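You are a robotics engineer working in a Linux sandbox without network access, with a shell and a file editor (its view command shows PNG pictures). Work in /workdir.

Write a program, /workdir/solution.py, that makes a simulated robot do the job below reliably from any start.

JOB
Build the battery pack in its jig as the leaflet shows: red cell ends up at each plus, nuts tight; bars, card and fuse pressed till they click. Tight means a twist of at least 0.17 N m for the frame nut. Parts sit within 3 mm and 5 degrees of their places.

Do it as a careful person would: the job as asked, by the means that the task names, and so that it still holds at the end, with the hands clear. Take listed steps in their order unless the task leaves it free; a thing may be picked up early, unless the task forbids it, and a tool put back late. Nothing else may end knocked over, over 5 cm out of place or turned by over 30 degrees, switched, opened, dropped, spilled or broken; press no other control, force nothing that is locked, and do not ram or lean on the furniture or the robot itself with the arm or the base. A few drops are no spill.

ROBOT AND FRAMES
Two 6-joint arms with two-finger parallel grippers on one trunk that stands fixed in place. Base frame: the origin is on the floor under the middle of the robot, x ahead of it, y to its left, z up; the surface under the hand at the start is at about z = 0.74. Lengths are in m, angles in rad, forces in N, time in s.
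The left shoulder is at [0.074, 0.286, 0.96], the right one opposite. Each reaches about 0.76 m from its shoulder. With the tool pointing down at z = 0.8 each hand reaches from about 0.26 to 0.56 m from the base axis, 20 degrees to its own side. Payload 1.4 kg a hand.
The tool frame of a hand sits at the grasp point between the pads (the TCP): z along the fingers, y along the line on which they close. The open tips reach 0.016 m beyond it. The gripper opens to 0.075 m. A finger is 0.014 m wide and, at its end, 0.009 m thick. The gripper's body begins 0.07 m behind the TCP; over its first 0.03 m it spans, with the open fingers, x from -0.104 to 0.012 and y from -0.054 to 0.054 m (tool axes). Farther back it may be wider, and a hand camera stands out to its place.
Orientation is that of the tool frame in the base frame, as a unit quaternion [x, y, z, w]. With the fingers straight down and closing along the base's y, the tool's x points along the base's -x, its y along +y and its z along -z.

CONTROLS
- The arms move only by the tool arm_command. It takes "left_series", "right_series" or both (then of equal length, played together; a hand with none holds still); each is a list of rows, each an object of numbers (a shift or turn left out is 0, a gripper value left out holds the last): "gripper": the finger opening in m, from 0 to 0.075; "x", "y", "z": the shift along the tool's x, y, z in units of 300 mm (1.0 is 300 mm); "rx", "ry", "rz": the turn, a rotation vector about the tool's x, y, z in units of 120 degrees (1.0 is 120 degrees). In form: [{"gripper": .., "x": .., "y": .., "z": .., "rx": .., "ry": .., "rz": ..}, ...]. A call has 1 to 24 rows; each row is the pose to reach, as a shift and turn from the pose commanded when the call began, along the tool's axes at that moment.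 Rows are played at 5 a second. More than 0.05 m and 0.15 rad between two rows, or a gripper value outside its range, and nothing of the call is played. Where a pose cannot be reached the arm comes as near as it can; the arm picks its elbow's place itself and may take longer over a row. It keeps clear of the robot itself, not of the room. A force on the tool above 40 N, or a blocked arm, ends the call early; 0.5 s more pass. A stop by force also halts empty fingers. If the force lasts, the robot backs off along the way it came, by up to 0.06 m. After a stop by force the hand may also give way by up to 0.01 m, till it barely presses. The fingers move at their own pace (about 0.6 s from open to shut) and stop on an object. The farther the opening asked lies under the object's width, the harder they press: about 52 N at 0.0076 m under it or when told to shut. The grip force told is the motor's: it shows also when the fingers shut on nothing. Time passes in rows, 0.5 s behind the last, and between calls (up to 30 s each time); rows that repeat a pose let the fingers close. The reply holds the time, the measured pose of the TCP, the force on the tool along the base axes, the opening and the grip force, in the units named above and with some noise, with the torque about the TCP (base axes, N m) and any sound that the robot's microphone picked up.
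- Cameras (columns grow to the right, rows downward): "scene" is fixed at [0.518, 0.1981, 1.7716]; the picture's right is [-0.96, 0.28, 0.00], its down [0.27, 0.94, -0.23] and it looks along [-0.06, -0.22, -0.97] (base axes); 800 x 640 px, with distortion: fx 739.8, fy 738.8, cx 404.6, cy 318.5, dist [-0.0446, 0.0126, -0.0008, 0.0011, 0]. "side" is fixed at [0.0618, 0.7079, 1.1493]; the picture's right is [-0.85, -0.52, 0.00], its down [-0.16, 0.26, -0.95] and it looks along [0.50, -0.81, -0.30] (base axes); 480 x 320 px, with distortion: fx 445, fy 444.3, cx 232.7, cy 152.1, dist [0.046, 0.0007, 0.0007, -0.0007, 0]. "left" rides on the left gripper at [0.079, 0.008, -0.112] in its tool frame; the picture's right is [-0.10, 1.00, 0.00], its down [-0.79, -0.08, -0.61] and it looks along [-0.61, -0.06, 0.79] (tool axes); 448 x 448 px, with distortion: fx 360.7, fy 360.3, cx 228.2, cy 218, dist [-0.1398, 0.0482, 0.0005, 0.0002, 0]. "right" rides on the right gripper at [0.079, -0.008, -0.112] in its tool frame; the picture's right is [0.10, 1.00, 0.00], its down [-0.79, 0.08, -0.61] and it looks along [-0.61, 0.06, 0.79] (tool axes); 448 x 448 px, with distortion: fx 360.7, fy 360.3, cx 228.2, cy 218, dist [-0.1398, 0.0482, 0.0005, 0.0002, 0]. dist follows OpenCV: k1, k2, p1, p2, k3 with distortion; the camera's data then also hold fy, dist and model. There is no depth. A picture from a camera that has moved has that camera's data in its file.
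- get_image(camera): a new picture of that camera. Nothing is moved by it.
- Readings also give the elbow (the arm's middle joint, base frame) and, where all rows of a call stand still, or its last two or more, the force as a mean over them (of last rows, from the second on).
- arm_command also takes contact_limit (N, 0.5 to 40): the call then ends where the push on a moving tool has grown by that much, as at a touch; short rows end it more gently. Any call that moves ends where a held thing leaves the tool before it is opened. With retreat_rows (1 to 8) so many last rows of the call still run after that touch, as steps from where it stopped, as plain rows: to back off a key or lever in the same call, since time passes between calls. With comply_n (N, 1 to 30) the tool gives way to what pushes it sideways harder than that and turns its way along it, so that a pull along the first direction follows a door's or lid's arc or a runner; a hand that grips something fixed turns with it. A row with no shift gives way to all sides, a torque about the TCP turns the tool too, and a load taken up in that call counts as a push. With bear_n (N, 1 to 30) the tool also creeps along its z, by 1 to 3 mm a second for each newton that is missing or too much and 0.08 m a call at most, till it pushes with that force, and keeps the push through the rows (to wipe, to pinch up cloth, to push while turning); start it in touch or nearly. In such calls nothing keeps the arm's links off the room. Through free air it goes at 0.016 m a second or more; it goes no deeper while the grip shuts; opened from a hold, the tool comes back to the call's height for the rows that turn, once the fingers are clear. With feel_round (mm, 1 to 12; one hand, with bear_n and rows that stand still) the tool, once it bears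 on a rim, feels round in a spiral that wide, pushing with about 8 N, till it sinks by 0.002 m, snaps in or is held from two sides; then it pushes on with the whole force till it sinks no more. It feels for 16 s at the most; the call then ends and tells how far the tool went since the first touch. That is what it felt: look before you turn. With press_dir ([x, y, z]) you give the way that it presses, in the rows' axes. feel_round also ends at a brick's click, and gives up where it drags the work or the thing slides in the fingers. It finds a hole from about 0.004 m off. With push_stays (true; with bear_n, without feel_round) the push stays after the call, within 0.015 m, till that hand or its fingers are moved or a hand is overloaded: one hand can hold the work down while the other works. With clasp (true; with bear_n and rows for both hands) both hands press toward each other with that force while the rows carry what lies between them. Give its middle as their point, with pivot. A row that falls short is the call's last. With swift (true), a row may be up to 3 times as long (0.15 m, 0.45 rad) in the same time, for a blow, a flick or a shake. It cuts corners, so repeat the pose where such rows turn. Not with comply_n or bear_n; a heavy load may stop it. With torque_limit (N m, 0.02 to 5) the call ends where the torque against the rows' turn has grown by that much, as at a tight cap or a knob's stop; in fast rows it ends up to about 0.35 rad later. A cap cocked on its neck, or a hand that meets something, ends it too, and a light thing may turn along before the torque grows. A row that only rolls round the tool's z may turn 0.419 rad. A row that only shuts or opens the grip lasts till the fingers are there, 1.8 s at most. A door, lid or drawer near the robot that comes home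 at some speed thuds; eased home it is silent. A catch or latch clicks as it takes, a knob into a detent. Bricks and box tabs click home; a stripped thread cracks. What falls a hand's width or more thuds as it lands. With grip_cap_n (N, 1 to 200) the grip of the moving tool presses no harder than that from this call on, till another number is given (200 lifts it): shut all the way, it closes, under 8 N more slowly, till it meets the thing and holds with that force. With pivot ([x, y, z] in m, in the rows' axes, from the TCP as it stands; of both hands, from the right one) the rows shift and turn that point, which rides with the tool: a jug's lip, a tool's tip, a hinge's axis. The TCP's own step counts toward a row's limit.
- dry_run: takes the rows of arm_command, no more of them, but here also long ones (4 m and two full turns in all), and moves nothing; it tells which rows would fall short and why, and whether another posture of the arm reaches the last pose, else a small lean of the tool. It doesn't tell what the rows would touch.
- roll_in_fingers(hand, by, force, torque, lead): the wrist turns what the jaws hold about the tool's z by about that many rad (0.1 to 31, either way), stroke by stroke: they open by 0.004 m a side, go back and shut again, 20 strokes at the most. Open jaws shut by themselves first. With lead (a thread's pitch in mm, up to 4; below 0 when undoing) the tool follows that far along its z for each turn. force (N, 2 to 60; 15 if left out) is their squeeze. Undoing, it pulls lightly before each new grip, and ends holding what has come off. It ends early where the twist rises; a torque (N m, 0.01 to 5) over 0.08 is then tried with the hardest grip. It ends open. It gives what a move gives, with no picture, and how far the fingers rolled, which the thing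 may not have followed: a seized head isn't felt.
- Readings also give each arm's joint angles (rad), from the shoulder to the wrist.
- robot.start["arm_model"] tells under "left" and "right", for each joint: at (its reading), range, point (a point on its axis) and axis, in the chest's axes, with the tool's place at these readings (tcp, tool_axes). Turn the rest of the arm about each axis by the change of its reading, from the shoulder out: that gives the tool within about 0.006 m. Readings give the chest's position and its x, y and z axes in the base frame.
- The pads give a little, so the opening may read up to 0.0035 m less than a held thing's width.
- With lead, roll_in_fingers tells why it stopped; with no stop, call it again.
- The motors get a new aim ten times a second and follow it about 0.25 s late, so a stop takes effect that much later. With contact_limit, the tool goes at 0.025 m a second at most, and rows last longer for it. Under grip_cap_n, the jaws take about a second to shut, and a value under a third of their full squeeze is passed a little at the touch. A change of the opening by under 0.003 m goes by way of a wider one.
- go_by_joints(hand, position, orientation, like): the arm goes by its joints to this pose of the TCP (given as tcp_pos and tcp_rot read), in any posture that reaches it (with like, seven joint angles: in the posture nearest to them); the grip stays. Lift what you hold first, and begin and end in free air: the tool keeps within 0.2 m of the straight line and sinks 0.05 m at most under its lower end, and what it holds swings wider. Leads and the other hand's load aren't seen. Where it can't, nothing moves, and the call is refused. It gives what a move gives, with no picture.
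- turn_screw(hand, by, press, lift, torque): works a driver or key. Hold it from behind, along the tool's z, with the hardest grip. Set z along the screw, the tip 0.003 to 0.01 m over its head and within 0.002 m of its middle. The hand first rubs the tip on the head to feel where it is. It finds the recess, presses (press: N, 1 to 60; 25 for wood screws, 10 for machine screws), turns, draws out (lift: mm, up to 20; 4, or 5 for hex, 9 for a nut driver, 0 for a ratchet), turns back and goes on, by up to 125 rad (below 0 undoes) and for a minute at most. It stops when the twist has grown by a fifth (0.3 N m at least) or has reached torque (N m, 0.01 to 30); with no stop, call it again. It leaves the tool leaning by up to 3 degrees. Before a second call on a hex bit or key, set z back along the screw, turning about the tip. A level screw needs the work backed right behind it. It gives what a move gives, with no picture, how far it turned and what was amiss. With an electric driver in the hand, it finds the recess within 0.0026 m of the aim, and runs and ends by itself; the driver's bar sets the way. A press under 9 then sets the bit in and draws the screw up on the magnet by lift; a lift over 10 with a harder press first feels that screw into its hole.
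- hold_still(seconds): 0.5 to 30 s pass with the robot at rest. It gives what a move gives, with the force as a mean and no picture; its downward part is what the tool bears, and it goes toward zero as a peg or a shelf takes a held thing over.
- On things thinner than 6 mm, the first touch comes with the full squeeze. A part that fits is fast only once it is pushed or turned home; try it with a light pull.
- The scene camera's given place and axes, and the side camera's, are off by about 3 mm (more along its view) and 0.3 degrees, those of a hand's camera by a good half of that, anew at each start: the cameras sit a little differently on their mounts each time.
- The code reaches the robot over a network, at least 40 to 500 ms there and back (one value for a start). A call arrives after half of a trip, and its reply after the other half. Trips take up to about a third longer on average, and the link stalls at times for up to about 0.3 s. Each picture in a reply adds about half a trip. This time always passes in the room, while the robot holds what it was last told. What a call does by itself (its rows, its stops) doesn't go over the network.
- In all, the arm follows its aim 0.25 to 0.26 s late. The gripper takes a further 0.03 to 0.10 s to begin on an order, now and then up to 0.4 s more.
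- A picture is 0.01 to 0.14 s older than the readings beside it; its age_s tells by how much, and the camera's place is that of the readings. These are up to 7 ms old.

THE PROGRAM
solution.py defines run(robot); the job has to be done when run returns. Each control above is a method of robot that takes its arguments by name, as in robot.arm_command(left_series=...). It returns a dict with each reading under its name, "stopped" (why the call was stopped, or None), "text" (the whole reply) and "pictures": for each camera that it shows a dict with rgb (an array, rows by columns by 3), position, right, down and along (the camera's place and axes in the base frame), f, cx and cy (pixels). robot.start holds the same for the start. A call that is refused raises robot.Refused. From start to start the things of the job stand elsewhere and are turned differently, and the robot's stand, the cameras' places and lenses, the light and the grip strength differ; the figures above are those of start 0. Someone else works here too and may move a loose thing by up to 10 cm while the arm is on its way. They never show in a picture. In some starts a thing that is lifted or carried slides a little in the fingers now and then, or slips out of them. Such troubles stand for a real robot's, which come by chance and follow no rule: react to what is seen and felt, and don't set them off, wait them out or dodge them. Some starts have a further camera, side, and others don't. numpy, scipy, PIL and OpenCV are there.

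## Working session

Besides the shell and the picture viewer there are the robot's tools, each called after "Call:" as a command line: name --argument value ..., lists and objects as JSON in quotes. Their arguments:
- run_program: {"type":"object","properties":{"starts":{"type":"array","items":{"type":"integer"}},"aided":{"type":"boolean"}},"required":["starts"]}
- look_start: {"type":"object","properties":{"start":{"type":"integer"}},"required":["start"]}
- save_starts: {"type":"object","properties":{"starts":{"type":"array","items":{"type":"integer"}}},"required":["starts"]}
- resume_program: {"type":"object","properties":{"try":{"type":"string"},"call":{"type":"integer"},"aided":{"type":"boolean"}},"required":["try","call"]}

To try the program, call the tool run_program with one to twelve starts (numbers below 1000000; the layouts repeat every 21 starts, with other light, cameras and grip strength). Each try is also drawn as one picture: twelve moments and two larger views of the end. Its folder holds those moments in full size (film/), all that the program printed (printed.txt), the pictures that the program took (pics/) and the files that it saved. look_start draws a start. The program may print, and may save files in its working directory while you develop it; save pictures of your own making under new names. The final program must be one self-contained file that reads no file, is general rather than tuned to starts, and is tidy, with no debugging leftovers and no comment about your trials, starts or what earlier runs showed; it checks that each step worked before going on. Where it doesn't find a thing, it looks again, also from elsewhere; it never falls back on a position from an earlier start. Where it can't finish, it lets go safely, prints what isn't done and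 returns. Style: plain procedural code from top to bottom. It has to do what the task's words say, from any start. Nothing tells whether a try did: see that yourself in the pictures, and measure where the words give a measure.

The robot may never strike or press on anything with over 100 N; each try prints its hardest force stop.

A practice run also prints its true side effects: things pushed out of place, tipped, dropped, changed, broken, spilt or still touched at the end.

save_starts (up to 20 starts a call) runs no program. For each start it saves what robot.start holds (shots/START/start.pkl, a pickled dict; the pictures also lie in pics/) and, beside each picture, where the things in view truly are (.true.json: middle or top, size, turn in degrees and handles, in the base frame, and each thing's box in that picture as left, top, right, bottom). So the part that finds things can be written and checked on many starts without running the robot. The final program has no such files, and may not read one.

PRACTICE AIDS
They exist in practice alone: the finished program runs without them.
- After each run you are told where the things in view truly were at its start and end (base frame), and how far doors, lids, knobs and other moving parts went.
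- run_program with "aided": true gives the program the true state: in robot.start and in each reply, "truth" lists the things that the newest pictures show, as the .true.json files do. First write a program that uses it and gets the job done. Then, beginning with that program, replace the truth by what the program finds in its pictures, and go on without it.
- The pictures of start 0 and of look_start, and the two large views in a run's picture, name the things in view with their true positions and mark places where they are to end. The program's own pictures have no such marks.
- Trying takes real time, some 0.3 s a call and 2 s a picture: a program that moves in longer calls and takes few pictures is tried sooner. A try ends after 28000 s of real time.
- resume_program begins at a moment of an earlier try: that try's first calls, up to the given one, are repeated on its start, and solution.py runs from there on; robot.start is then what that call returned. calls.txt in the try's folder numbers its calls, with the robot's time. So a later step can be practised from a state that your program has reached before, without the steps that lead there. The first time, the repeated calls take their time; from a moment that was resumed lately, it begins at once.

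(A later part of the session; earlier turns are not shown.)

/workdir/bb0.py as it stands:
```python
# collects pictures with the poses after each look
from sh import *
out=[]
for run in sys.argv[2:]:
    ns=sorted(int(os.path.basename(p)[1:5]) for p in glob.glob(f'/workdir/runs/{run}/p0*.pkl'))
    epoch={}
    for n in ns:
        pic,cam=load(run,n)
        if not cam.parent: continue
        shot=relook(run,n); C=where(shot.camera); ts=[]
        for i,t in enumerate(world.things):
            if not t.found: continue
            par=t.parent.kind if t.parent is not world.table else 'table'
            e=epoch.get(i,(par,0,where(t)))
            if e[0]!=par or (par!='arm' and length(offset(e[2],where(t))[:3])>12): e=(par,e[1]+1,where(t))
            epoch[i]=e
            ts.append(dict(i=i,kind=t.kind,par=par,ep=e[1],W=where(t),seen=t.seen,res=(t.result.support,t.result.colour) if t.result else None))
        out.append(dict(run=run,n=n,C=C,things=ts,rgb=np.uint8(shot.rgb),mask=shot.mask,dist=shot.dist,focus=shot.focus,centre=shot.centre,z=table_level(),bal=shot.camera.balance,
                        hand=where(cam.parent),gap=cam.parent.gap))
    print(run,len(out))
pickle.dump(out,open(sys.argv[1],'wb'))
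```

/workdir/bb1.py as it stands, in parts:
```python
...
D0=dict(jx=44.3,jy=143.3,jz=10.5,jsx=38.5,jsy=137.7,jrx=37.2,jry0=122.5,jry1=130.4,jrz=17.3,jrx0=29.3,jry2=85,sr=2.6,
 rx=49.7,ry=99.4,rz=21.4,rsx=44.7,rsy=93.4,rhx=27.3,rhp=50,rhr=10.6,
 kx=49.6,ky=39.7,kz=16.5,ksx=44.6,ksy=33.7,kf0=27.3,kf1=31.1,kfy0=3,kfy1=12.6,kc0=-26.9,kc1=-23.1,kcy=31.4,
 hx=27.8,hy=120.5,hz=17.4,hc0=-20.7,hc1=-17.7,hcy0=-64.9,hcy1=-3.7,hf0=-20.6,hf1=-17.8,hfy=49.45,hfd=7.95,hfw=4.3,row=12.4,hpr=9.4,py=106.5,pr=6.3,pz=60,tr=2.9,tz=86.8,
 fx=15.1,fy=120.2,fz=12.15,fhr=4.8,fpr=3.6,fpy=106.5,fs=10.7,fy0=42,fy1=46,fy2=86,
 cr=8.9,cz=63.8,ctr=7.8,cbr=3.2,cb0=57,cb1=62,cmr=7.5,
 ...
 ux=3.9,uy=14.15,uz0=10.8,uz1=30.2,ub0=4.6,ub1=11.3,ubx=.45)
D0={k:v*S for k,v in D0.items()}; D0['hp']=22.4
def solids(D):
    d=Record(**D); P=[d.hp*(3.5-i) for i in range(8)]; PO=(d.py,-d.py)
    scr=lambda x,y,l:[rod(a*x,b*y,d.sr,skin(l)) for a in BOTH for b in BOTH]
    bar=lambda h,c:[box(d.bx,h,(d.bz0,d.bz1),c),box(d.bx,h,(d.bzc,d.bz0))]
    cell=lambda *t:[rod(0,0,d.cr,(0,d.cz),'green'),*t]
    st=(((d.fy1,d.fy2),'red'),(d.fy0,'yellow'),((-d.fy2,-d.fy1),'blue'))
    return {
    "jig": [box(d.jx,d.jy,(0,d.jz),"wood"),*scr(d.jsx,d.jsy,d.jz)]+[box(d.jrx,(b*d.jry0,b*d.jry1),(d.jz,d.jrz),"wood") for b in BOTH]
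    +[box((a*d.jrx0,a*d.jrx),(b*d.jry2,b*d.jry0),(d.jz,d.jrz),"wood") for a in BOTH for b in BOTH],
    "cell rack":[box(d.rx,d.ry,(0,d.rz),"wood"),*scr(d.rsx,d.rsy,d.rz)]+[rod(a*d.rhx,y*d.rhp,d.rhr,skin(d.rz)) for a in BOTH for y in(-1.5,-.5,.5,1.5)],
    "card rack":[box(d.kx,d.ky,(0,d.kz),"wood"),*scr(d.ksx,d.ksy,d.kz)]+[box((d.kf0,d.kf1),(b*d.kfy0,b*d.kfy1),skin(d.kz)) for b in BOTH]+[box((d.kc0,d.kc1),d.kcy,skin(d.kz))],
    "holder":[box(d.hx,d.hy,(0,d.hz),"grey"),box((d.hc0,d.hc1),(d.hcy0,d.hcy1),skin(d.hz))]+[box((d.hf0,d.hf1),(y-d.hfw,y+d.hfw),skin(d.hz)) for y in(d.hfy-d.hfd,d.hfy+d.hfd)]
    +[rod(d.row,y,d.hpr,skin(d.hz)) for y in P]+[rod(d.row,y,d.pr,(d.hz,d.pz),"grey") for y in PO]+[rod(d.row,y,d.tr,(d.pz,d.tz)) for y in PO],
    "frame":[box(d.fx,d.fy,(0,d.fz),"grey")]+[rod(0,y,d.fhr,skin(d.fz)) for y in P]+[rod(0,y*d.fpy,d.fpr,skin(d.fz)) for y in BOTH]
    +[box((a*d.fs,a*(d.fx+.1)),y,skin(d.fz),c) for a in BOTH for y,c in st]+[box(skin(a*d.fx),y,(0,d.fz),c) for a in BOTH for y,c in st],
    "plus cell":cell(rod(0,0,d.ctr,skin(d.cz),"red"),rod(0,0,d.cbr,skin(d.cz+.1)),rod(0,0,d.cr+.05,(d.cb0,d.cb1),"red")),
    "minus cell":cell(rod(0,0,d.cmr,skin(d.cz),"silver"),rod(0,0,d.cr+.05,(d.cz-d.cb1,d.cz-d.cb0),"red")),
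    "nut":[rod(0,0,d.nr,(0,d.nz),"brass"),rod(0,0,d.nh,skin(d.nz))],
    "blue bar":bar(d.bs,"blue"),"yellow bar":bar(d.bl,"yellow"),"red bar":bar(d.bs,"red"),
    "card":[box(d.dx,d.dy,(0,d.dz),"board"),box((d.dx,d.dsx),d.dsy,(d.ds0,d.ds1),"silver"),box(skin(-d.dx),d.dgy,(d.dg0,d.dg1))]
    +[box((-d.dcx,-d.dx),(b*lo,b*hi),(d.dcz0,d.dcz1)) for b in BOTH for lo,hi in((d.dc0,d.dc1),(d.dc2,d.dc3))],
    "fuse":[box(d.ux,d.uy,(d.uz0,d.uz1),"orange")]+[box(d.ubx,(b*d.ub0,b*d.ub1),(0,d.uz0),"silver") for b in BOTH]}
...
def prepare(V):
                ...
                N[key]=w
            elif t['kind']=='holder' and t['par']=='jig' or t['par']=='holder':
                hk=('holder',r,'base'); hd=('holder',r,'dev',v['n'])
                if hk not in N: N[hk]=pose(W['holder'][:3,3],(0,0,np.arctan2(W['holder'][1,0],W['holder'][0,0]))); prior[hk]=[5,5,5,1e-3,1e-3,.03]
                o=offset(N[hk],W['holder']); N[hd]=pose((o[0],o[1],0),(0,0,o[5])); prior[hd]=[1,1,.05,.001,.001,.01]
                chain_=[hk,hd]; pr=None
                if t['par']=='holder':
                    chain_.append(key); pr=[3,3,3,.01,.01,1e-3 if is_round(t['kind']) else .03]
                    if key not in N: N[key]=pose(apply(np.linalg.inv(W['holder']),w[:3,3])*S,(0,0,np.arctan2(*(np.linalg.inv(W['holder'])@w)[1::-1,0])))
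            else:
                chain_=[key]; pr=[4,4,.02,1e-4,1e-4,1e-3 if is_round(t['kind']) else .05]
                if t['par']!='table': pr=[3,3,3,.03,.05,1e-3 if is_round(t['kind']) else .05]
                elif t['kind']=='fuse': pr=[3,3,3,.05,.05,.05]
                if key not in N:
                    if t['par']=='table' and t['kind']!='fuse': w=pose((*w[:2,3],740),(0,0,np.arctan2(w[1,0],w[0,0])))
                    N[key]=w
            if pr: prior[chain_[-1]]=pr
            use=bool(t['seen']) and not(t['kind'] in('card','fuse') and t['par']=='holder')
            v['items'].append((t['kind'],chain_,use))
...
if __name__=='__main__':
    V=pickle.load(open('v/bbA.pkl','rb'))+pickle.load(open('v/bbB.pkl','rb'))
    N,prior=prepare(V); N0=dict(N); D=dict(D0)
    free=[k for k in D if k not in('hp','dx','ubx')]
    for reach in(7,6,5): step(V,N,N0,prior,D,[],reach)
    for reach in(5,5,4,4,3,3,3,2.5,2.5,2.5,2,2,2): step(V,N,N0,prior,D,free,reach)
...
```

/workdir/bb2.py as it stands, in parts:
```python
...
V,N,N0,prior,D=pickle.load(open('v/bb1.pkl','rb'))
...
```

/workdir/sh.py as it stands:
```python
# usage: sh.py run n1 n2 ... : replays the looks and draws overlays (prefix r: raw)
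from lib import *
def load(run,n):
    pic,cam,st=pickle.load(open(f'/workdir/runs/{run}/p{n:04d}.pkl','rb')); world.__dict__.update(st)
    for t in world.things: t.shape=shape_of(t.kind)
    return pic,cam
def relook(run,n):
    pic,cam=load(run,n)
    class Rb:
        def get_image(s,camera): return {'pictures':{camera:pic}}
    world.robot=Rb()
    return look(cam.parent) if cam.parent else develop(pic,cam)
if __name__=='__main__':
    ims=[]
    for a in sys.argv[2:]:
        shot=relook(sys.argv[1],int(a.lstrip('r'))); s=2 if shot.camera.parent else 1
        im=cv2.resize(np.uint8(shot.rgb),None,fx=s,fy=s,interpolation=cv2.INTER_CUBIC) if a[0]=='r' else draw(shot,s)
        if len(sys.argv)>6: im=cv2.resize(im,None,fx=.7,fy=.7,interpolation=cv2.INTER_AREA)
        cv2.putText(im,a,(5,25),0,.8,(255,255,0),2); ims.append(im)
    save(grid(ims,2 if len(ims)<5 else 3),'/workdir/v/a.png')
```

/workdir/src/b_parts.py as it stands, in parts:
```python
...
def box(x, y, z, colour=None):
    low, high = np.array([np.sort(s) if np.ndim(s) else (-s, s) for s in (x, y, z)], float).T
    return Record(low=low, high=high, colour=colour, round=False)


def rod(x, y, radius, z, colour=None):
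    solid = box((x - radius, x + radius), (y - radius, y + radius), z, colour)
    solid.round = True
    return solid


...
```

View /workdir/v/a.png

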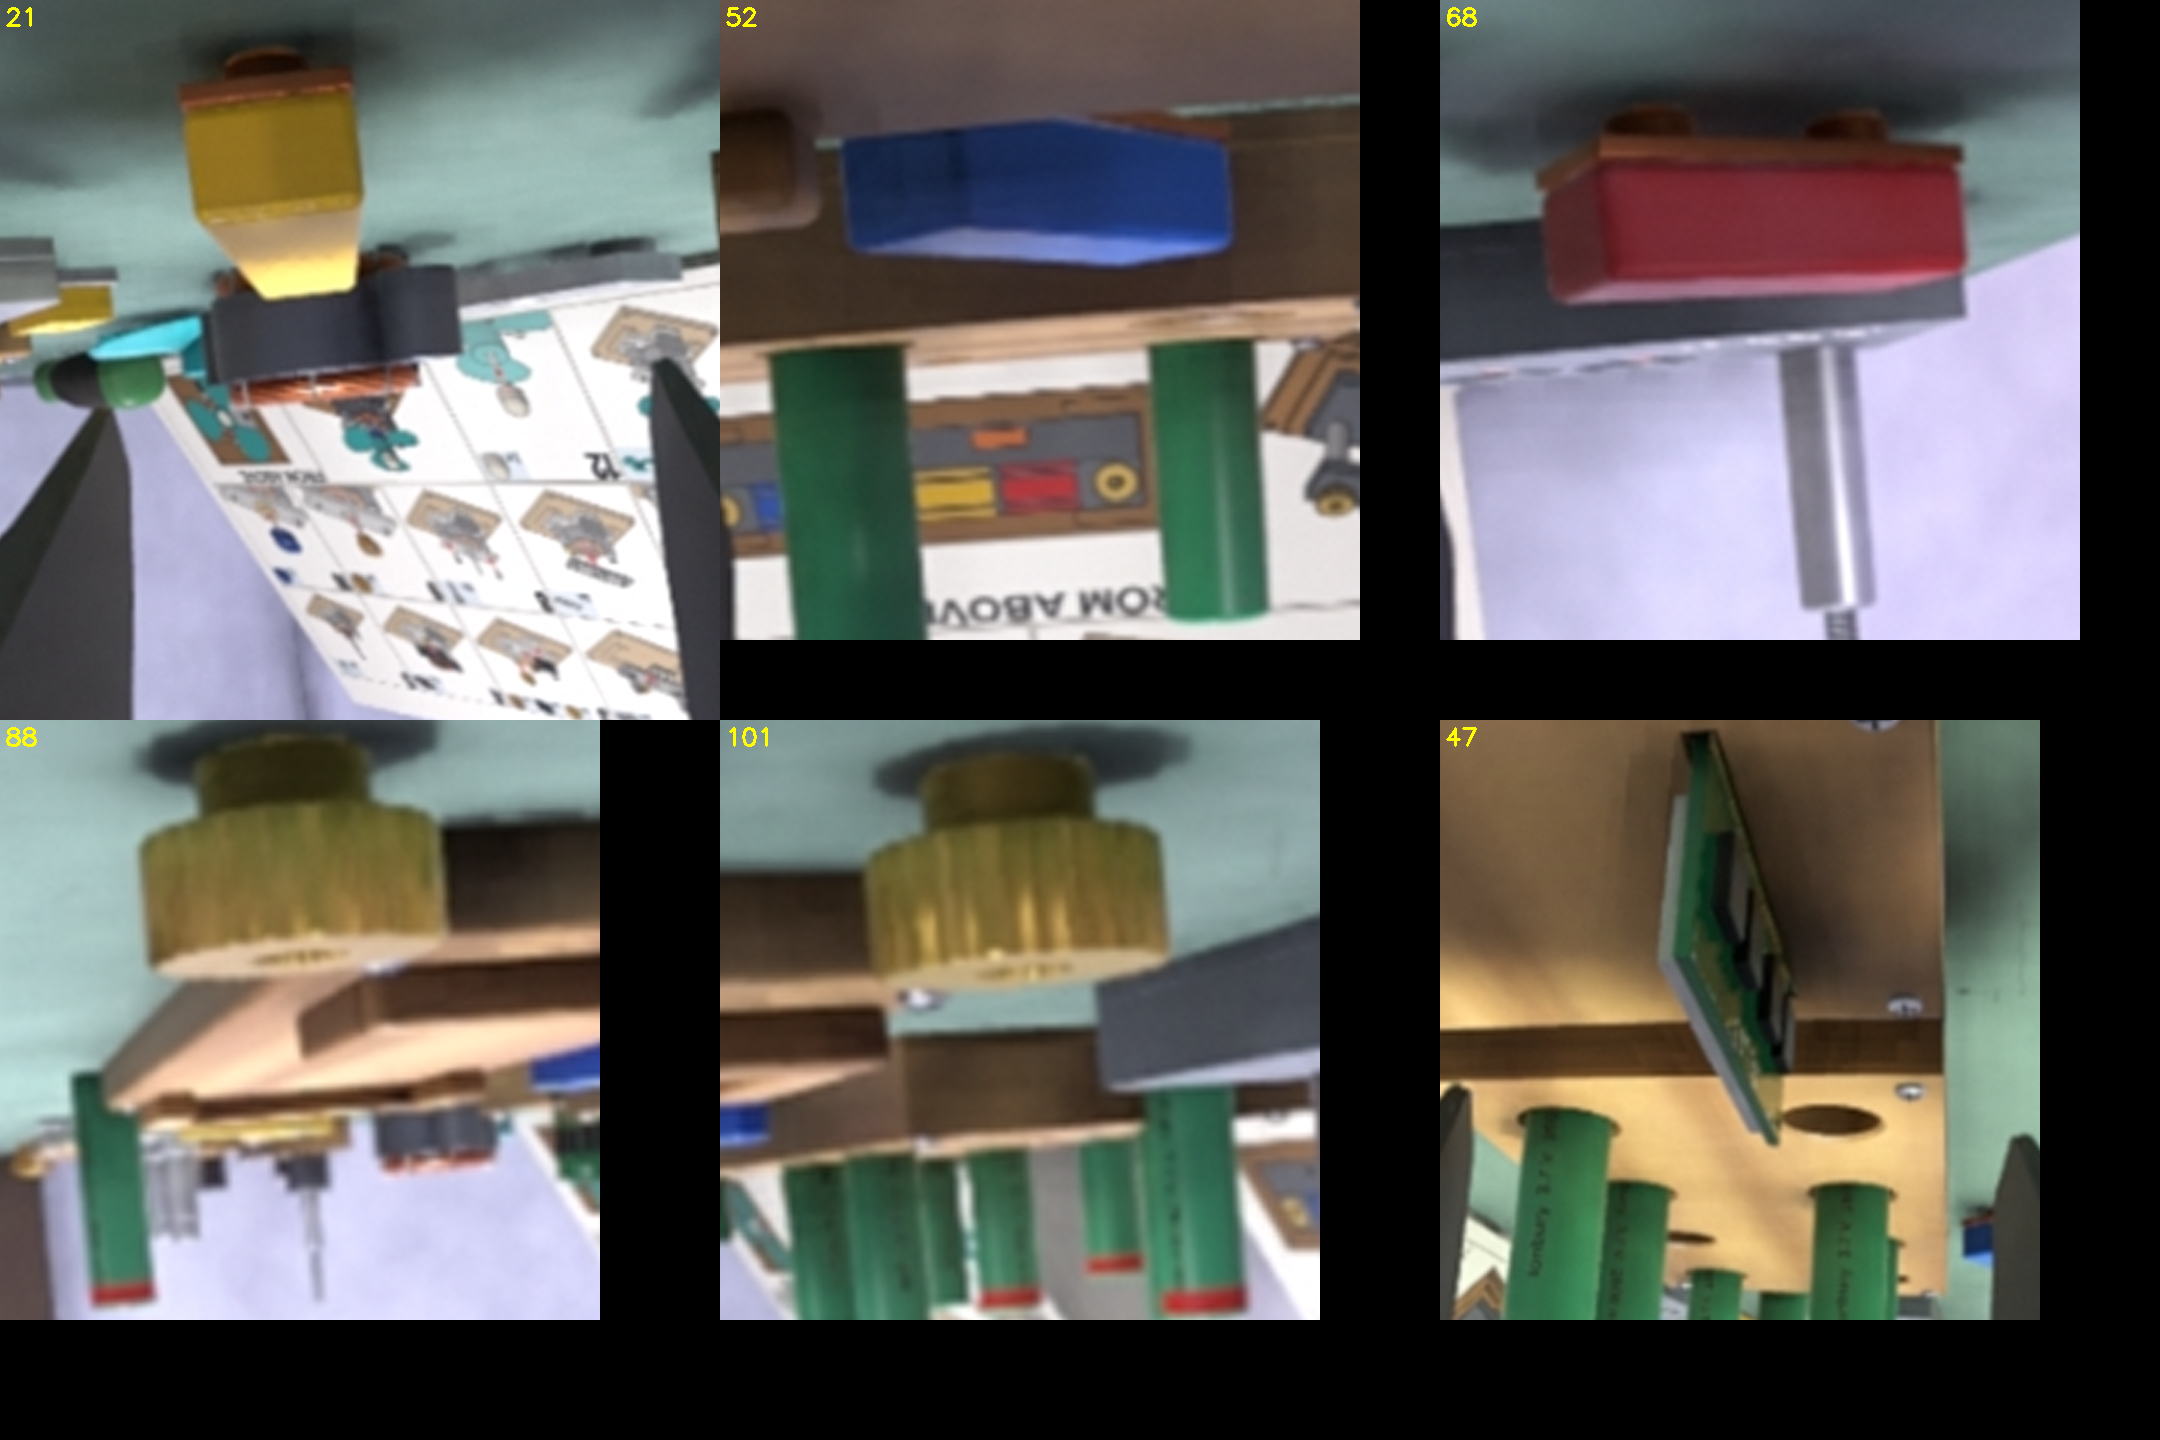

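```bash
cd /workdir; export OMP_NUM_THREADS=1; (python bb0.py v/bbC.pkl 015_start9 &  python bb0.py v/bbD.pkl 015_start2; wait); python - <<'E'
s=open('/workdir/bb1.py').read()
s=s.replace("D0['hp']=22.4","""D0['hp']=22.4
D0.update({'jx': 44.72, 'jy': 144.64, 'jz': 10.99, 'jsx': 39.67, 'jsy': 139.51, 'jrx': 37.79, 'jry0': 123.79, 'jry1': 131.51, 'jrz': 18.05, 'jrx0': 29.43, 'jry2': 85.53, 'sr': 2.6, 'rx': 50.12, 'ry': 100.28, 'rz': 21.66, 'rsx': 44.31, 'rsy': 94.07, 'rhx': 27.92, 'rhp': 50.08, 'rhr': 10.27, 'kx': 50.12, 'ky': 40.11, 'kz': 16.73, 'ksx': 44.17, 'ksy': 34.11, 'kf0': 27.57, 'kf1': 31.22, 'kfy0': 3.37, 'kfy1': 12.85, 'kc0': -26.92, 'kc1': -23.1, 'kcy': 31.93, 'hx': 28.12, 'hy': 122.08, 'hz': 17.68, 'hc0': -21.09, 'hc1': -17.34, 'hcy0': -65.6, 'hcy1': -4.31, 'hf0': -20.84, 'hf1': -17.59, 'hfy': 50.12, 'hfd': 7.99, 'hfw': 4.02, 'row': 12.9, 'hpr': 9.52, 'py': 108.01, 'pr': 6.46, 'pz': 61.11, 'tr': 2.85, 'tz': 88.27, 'fx': 15.2, 'fy': 122.0, 'fz': 12.37, 'fhr': 4.81, 'fpr': 3.81, 'fpy': 108.24, 'fs': 10.88, 'fy0': 43.0, 'fy1': 46.95, 'fy2': 87.93, 'cr': 8.98, 'cz': 64.81, 'ctr': 8.01, 'cbr': 3.49, 'cb0': 58.13, 'cb1': 63.16, 'cmr': 7.59})
D0.update(nr=11.7,nz=16,nh=3.7,nz0=6,nr0=6.7,bx=8,bs=20,bl=42.5,bz0=5,bz1=15.5,bzc=3,bpr=4,dy=30,dz=38.5,dsx=2.8,dsy=27,ds0=17,ds1=38,dcx=3,dc0=4,dc1=12,dc2=16,dc3=24,dcz0=19,dcz1=28.5,dgy=26.5,dg0=0.5,dg1=9,ux=3.9,uy=14.5,uz0=11,uz1=30.7)""")
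s=s.replace("box(d.bx,h,(d.bzc,d.bz0))]","box(d.bx,h,(d.bzc,d.bz0))]+[rod(0,y*d.hp,d.bpr,(0,d.bzc)) for y in((-.5,.5) if c!='yellow' else(-1.5,-.5,.5,1.5))]")
s=s.replace('[rod(0,0,d.nr,(0,d.nz),"brass"),','[rod(0,0,d.nr,(d.nz0,d.nz),"brass"),rod(0,0,d.nr0,(0,d.nz0)),')
s=s.replace("+pickle.load(open('v/bbB.pkl','rb'))","+[v for v in pickle.load(open('v/bbB.pkl','rb')) if v['run']=='011_start2' or v['n']<32]+pickle.load(open('v/bbC.pkl','rb'))+pickle.load(open('v/bbD.pkl','rb'))")
s=s.replace("not in('hp','dx','ubx')","not in('hp','dx','ubx','sr','kc0','kc1')")
s=s.replace("(0,0,np.arctan2(*(np.linalg.inv(W['holder'])@w)[1::-1,0])))","(0,0,np.arctan2(*(np.linalg.inv(W['holder'])@w)[1::-1,0])))\n                    if t['kind'].endswith('bar'): N[key][:3,3]=(13.3,{'b':-67.2,'y':0,'r':67.2}[t['kind'][0]],71.5)\n                    if t['kind'].endswith('cell'): N[key][:3,3]=(13.3,22.4*(np.floor(N[key][1,3]/22.4)+.5),4.3)")
s=s.replace("for reach in(7,6,5): step","for reach in(8,7,6,5): step")
open('/workdir/bb1.py','w').write(s)
E
time python bb1.py | tail -3; python bb2.py | head -16;  R=015_start9; python bb2.py $R:21:100:40:240 $R:68:140:60:160 $R:88:160:80:120  $R:47:130:40:200 014_start9:401:140:100:200 014_start9:297:140:100:160
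```

```text
015_start9 32
015_start2 32
2 jig:0.78 cell rack:0.81 holder:0.81 frame:0.88 plus cell:0.76 minus cell:0.78 blue bar:0.71 red bar:0.76 nut:0.81 card rack:0.79 yellow bar:0.75 card:0.78 fuse:0.82
2 jig:0.78 cell rack:0.81 holder:0.81 frame:0.88 plus cell:0.76 minus cell:0.78 blue bar:0.71 red bar:0.76 nut:0.81 card rack:0.79 yellow bar:0.74 card:0.77 fuse:0.82
{'jx': 44.65, 'jy': 144.53, 'jz': 11.11, 'jsx': 39.37, 'jsy': 139.15, 'jrx': 37.74, 'jry0': 123.73, 'jry1': 131.39, 'jrz': 18.0, 'jrx0': 29.4, 'jry2': 85.48, 'sr': 2.6, 'rx': 50.01, 'ry': 100.14, 'rz': 21.65, 'rsx': 43.23, 'rsy': 93.86, 'rhx': 27.79, 'rhp': 50.11, 'rhr': 10.29, 'kx': 49.92, 'ky': 39.91, 'kz': 16.93, 'ksx': 43.01, 'ksy': 34.2, 'kf0': 27.44, 'kf1': 31.12, 'kfy0': 3.27, 'kfy1': 12.8, 'kc0': -26.92, 'kc1': -23.1, 'kcy': 31.81, 'hx': 28.08, 'hy': 121.96, 'hz': 17.68, 'hc0': -21.07, 'hc1': -17.35, 'hcy0': -65.58, 'hcy1': -4.29, 'hf0': -20.83, 'hf1': -17.62, 'hfy': 50.13, 'hfd': 7.96, 'hfw': 4.01, 'row': 12.88, 'hpr': 9.51, 'py': 107.91, 'pr': 6.45, 'pz': 60.93, 'tr': 2.87, 'tz': 87.91, 'fx': 15.14, 'fy': 121.89, 'fz': 12.31, 'fhr': 4.8, 'fpr': 3.82, 'fpy': 108.2, 'fs': 10.85, 'fy0': 42.97, 'fy1': 46.96, 'fy2': 87.9, 'cr': 8.96, 'cz': 64.69, 'ctr': 7.96, 'cbr': 3.48, 'cb0': 58.08, 'cb1': 63.13, 'cmr': 7.54, 'nr': 11.74, 'nz': 15.63, 'nh': 3.77, 'bx': 7.88, 'bs': 19.76, 'bl': 42.06, 'bz0': 5.85, 'bz1': 16.51, 'bzc': 3.83, 'dx': 0.81, 'dy': 29.82, 'dz': 38.35, 'dsx': 3.37, 'dsy': 27.52, 'ds0': 16.78, 'ds1': 37.45, 'dcx': 3.04, 'dc0': 4.1, 'dc1': 11.87, 'dc2': 16.05, 'dc3': 23.88, 'dcz0': 19.62, 'dcz1': 29.18, 'dgy': 26.11, 'dg0': 0.06, 'dg1': 9.54, 'ux': 3.82, 'uy': 14.48, 'uz0': 10.98, 'uz1': 30.56, 'ub0': 4.7, 'ub1': 11.52, 'ubx': 0.46, 'hp': 22.4, 'nz0': 5.91, 'nr0': 6.79, 'bpr': 3.31}
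('plus cell', '014_start9', 10, 2) 25 [ 14.04  78.53   4.5    0.22  -0.68 -13.81]
('plus cell', '014_start9', 8, 2) 20 [ 12.73  55.57   4.55  -0.29   0.18 -59.8 ]
('plus cell', '014_start9', 9, 2) 22 [ 13.7  -11.16   4.52  -0.18  -0.53  15.  ]
('plus cell', '014_start9', 7, 2) 14 [ 13.83 -33.69   4.51  -0.73  -0.88  75.11]
('minus cell', '014_start9', 14, 2) 15 [13.81 34.09  4.34 -0.04 -0.29 59.54]
('minus cell', '014_start9', 12, 2) 11 [13.53 11.29  4.77  0.17 -0.43 60.25]
('minus cell', '014_start9', 13, 2) 8 [ 13.73 -54.73   4.52   0.21  -0.91  75.62]
('minus cell', '014_start9', 11, 2) 6 [ 13.33 -78.53   4.73   0.11   0.02 -59.75]
('frame', '014_start9', 4, 2) 27 [13.53  0.34 62.6   0.05  0.12  0.07]
('nut', '014_start9', 18, 2) 7 [  13.42  107.96   74.59    0.16   -0.27 -112.81]
('blue bar', '014_start9', 15, 2) 11 [ 13.47 -66.96  70.11   0.07   0.39  -0.84]
('yellow bar', '014_start9', 5, 4) 5 [ 13.85  -0.96  72.96  -0.75   1.48 179.78]
('red bar', '014_start9', 16, 2) 8 [13.76 67.11 70.93 -0.86  0.22 -0.07]
('yellow bar', '014_start9', 5, 5) 3 [  13.95   -0.11   71.12   -0.16    0.03 -179.64]
('plus cell', '011_start2', 9, 2) 5 [12.15 78.69  4.14  0.07  0.57 15.07]
('plus cell', '011_start2', 10, 2) 1 [11.96 56.97  5.49 -0.03  0.25 -0.1 ]
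real	1m59.728s
user	1m54.330s
sys	0m5.144s
```

View /workdir/v/a.png

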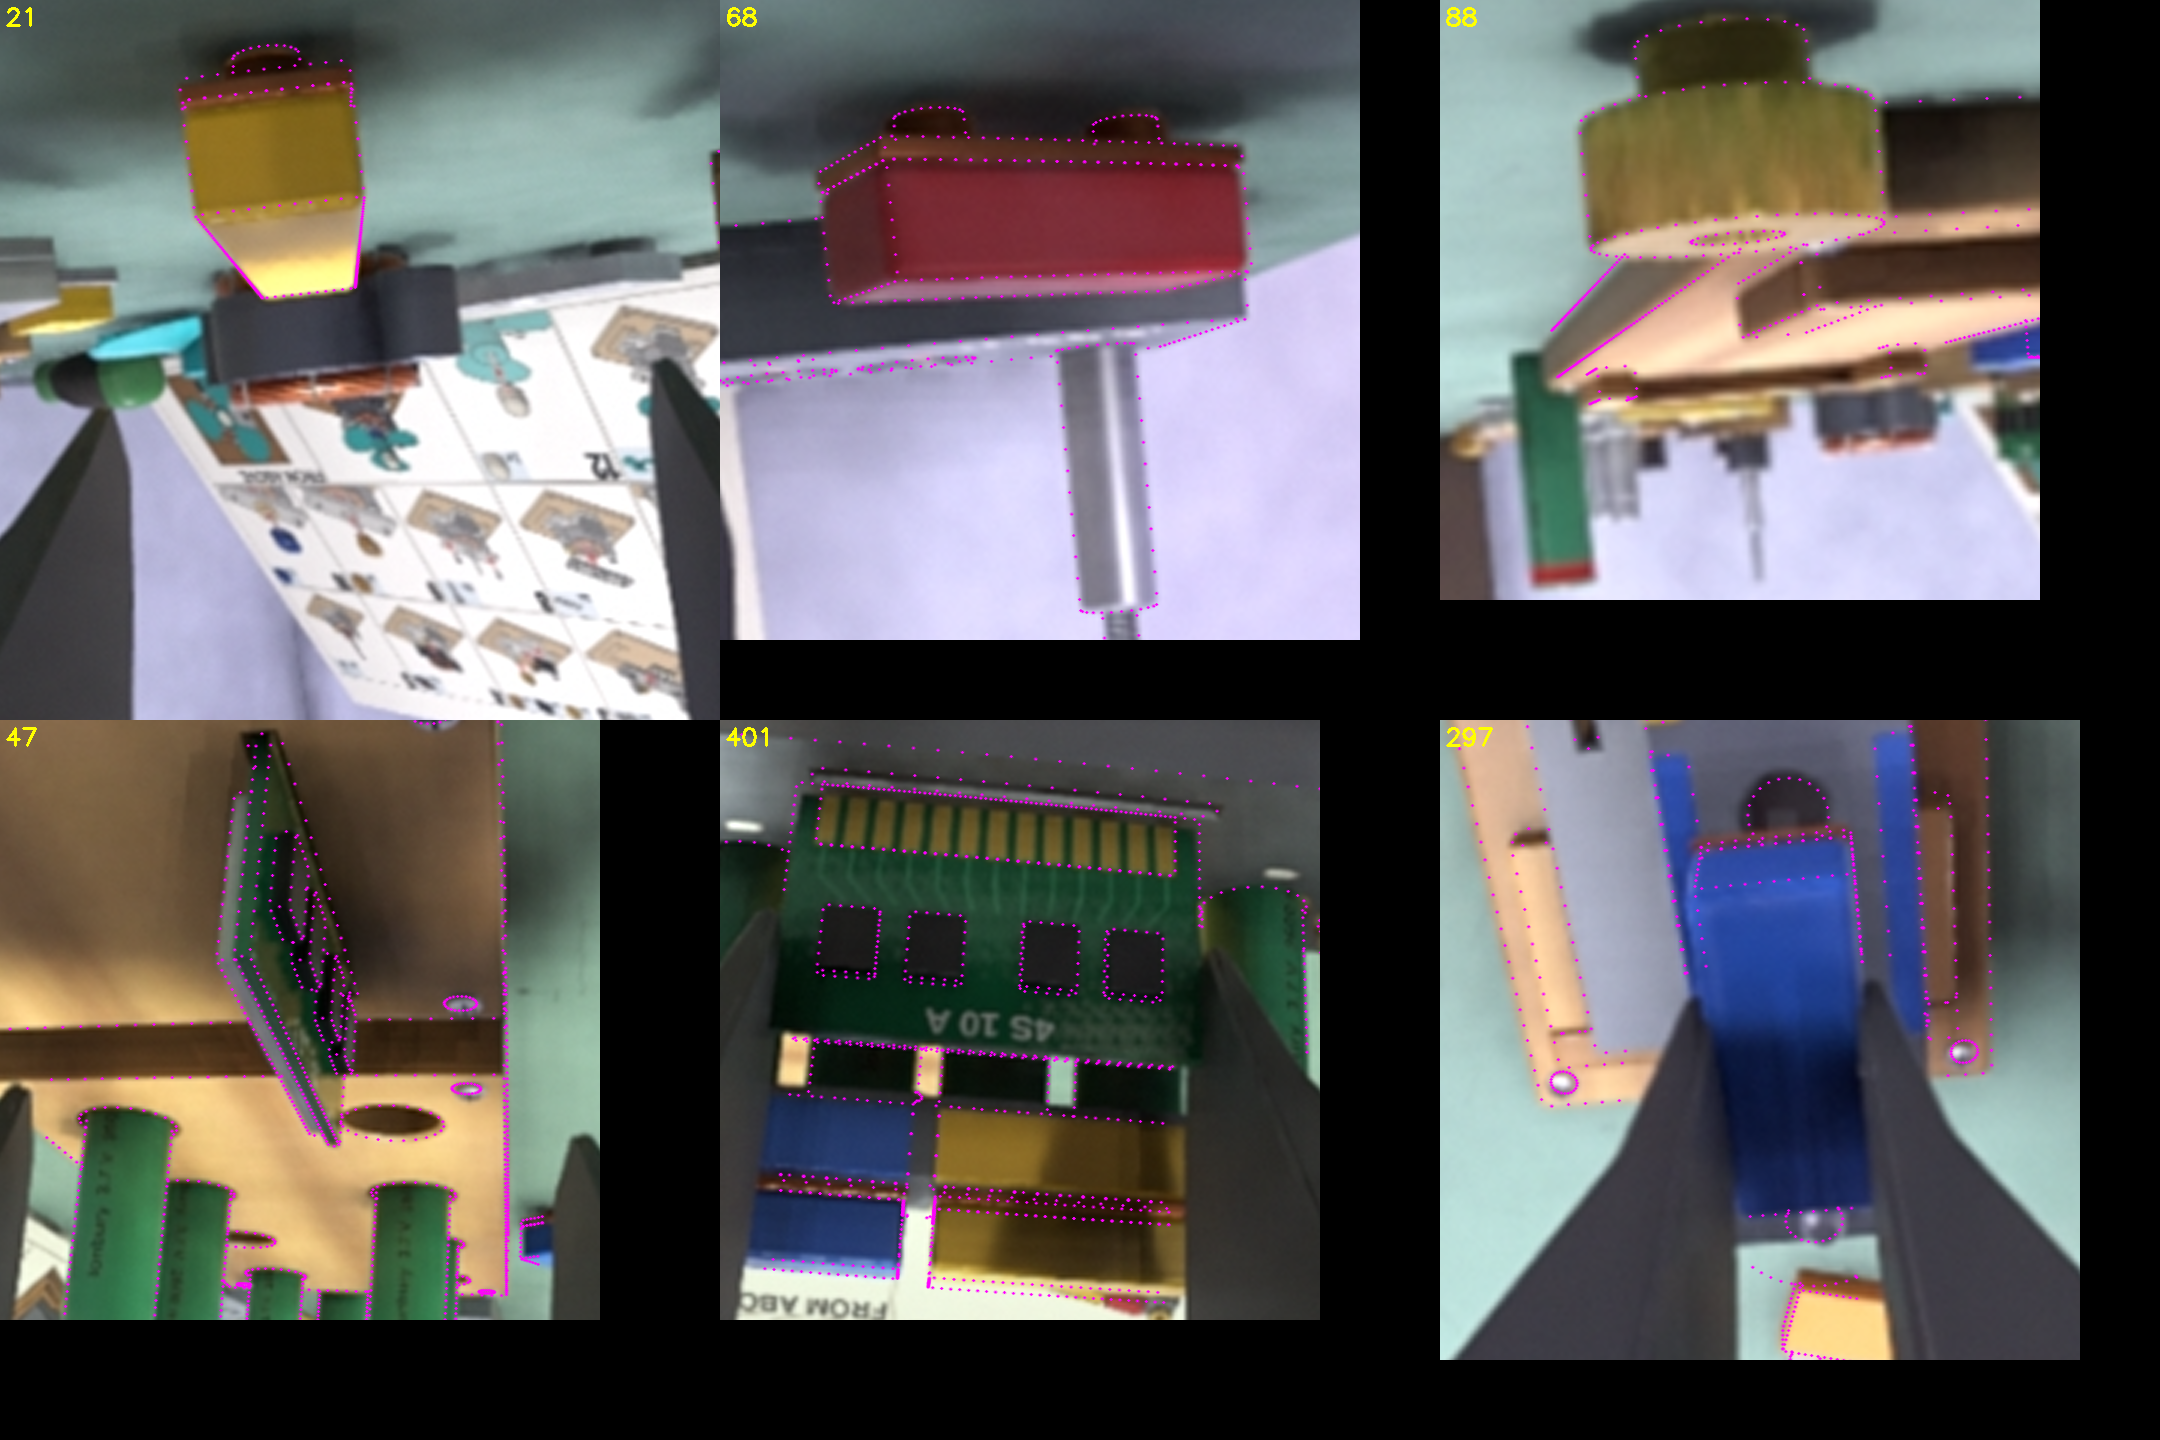

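```bash
cd /workdir; export OMP_NUM_THREADS=1; R=014_start9; python bb2.py $R:398:150:110:160 $R:408:150:110:160 $R:390:160:30:160  015_start9:37:150:60:160 015_start9:76:160:80:120 $R:423:160:110:120
```

```text
(no output)
```

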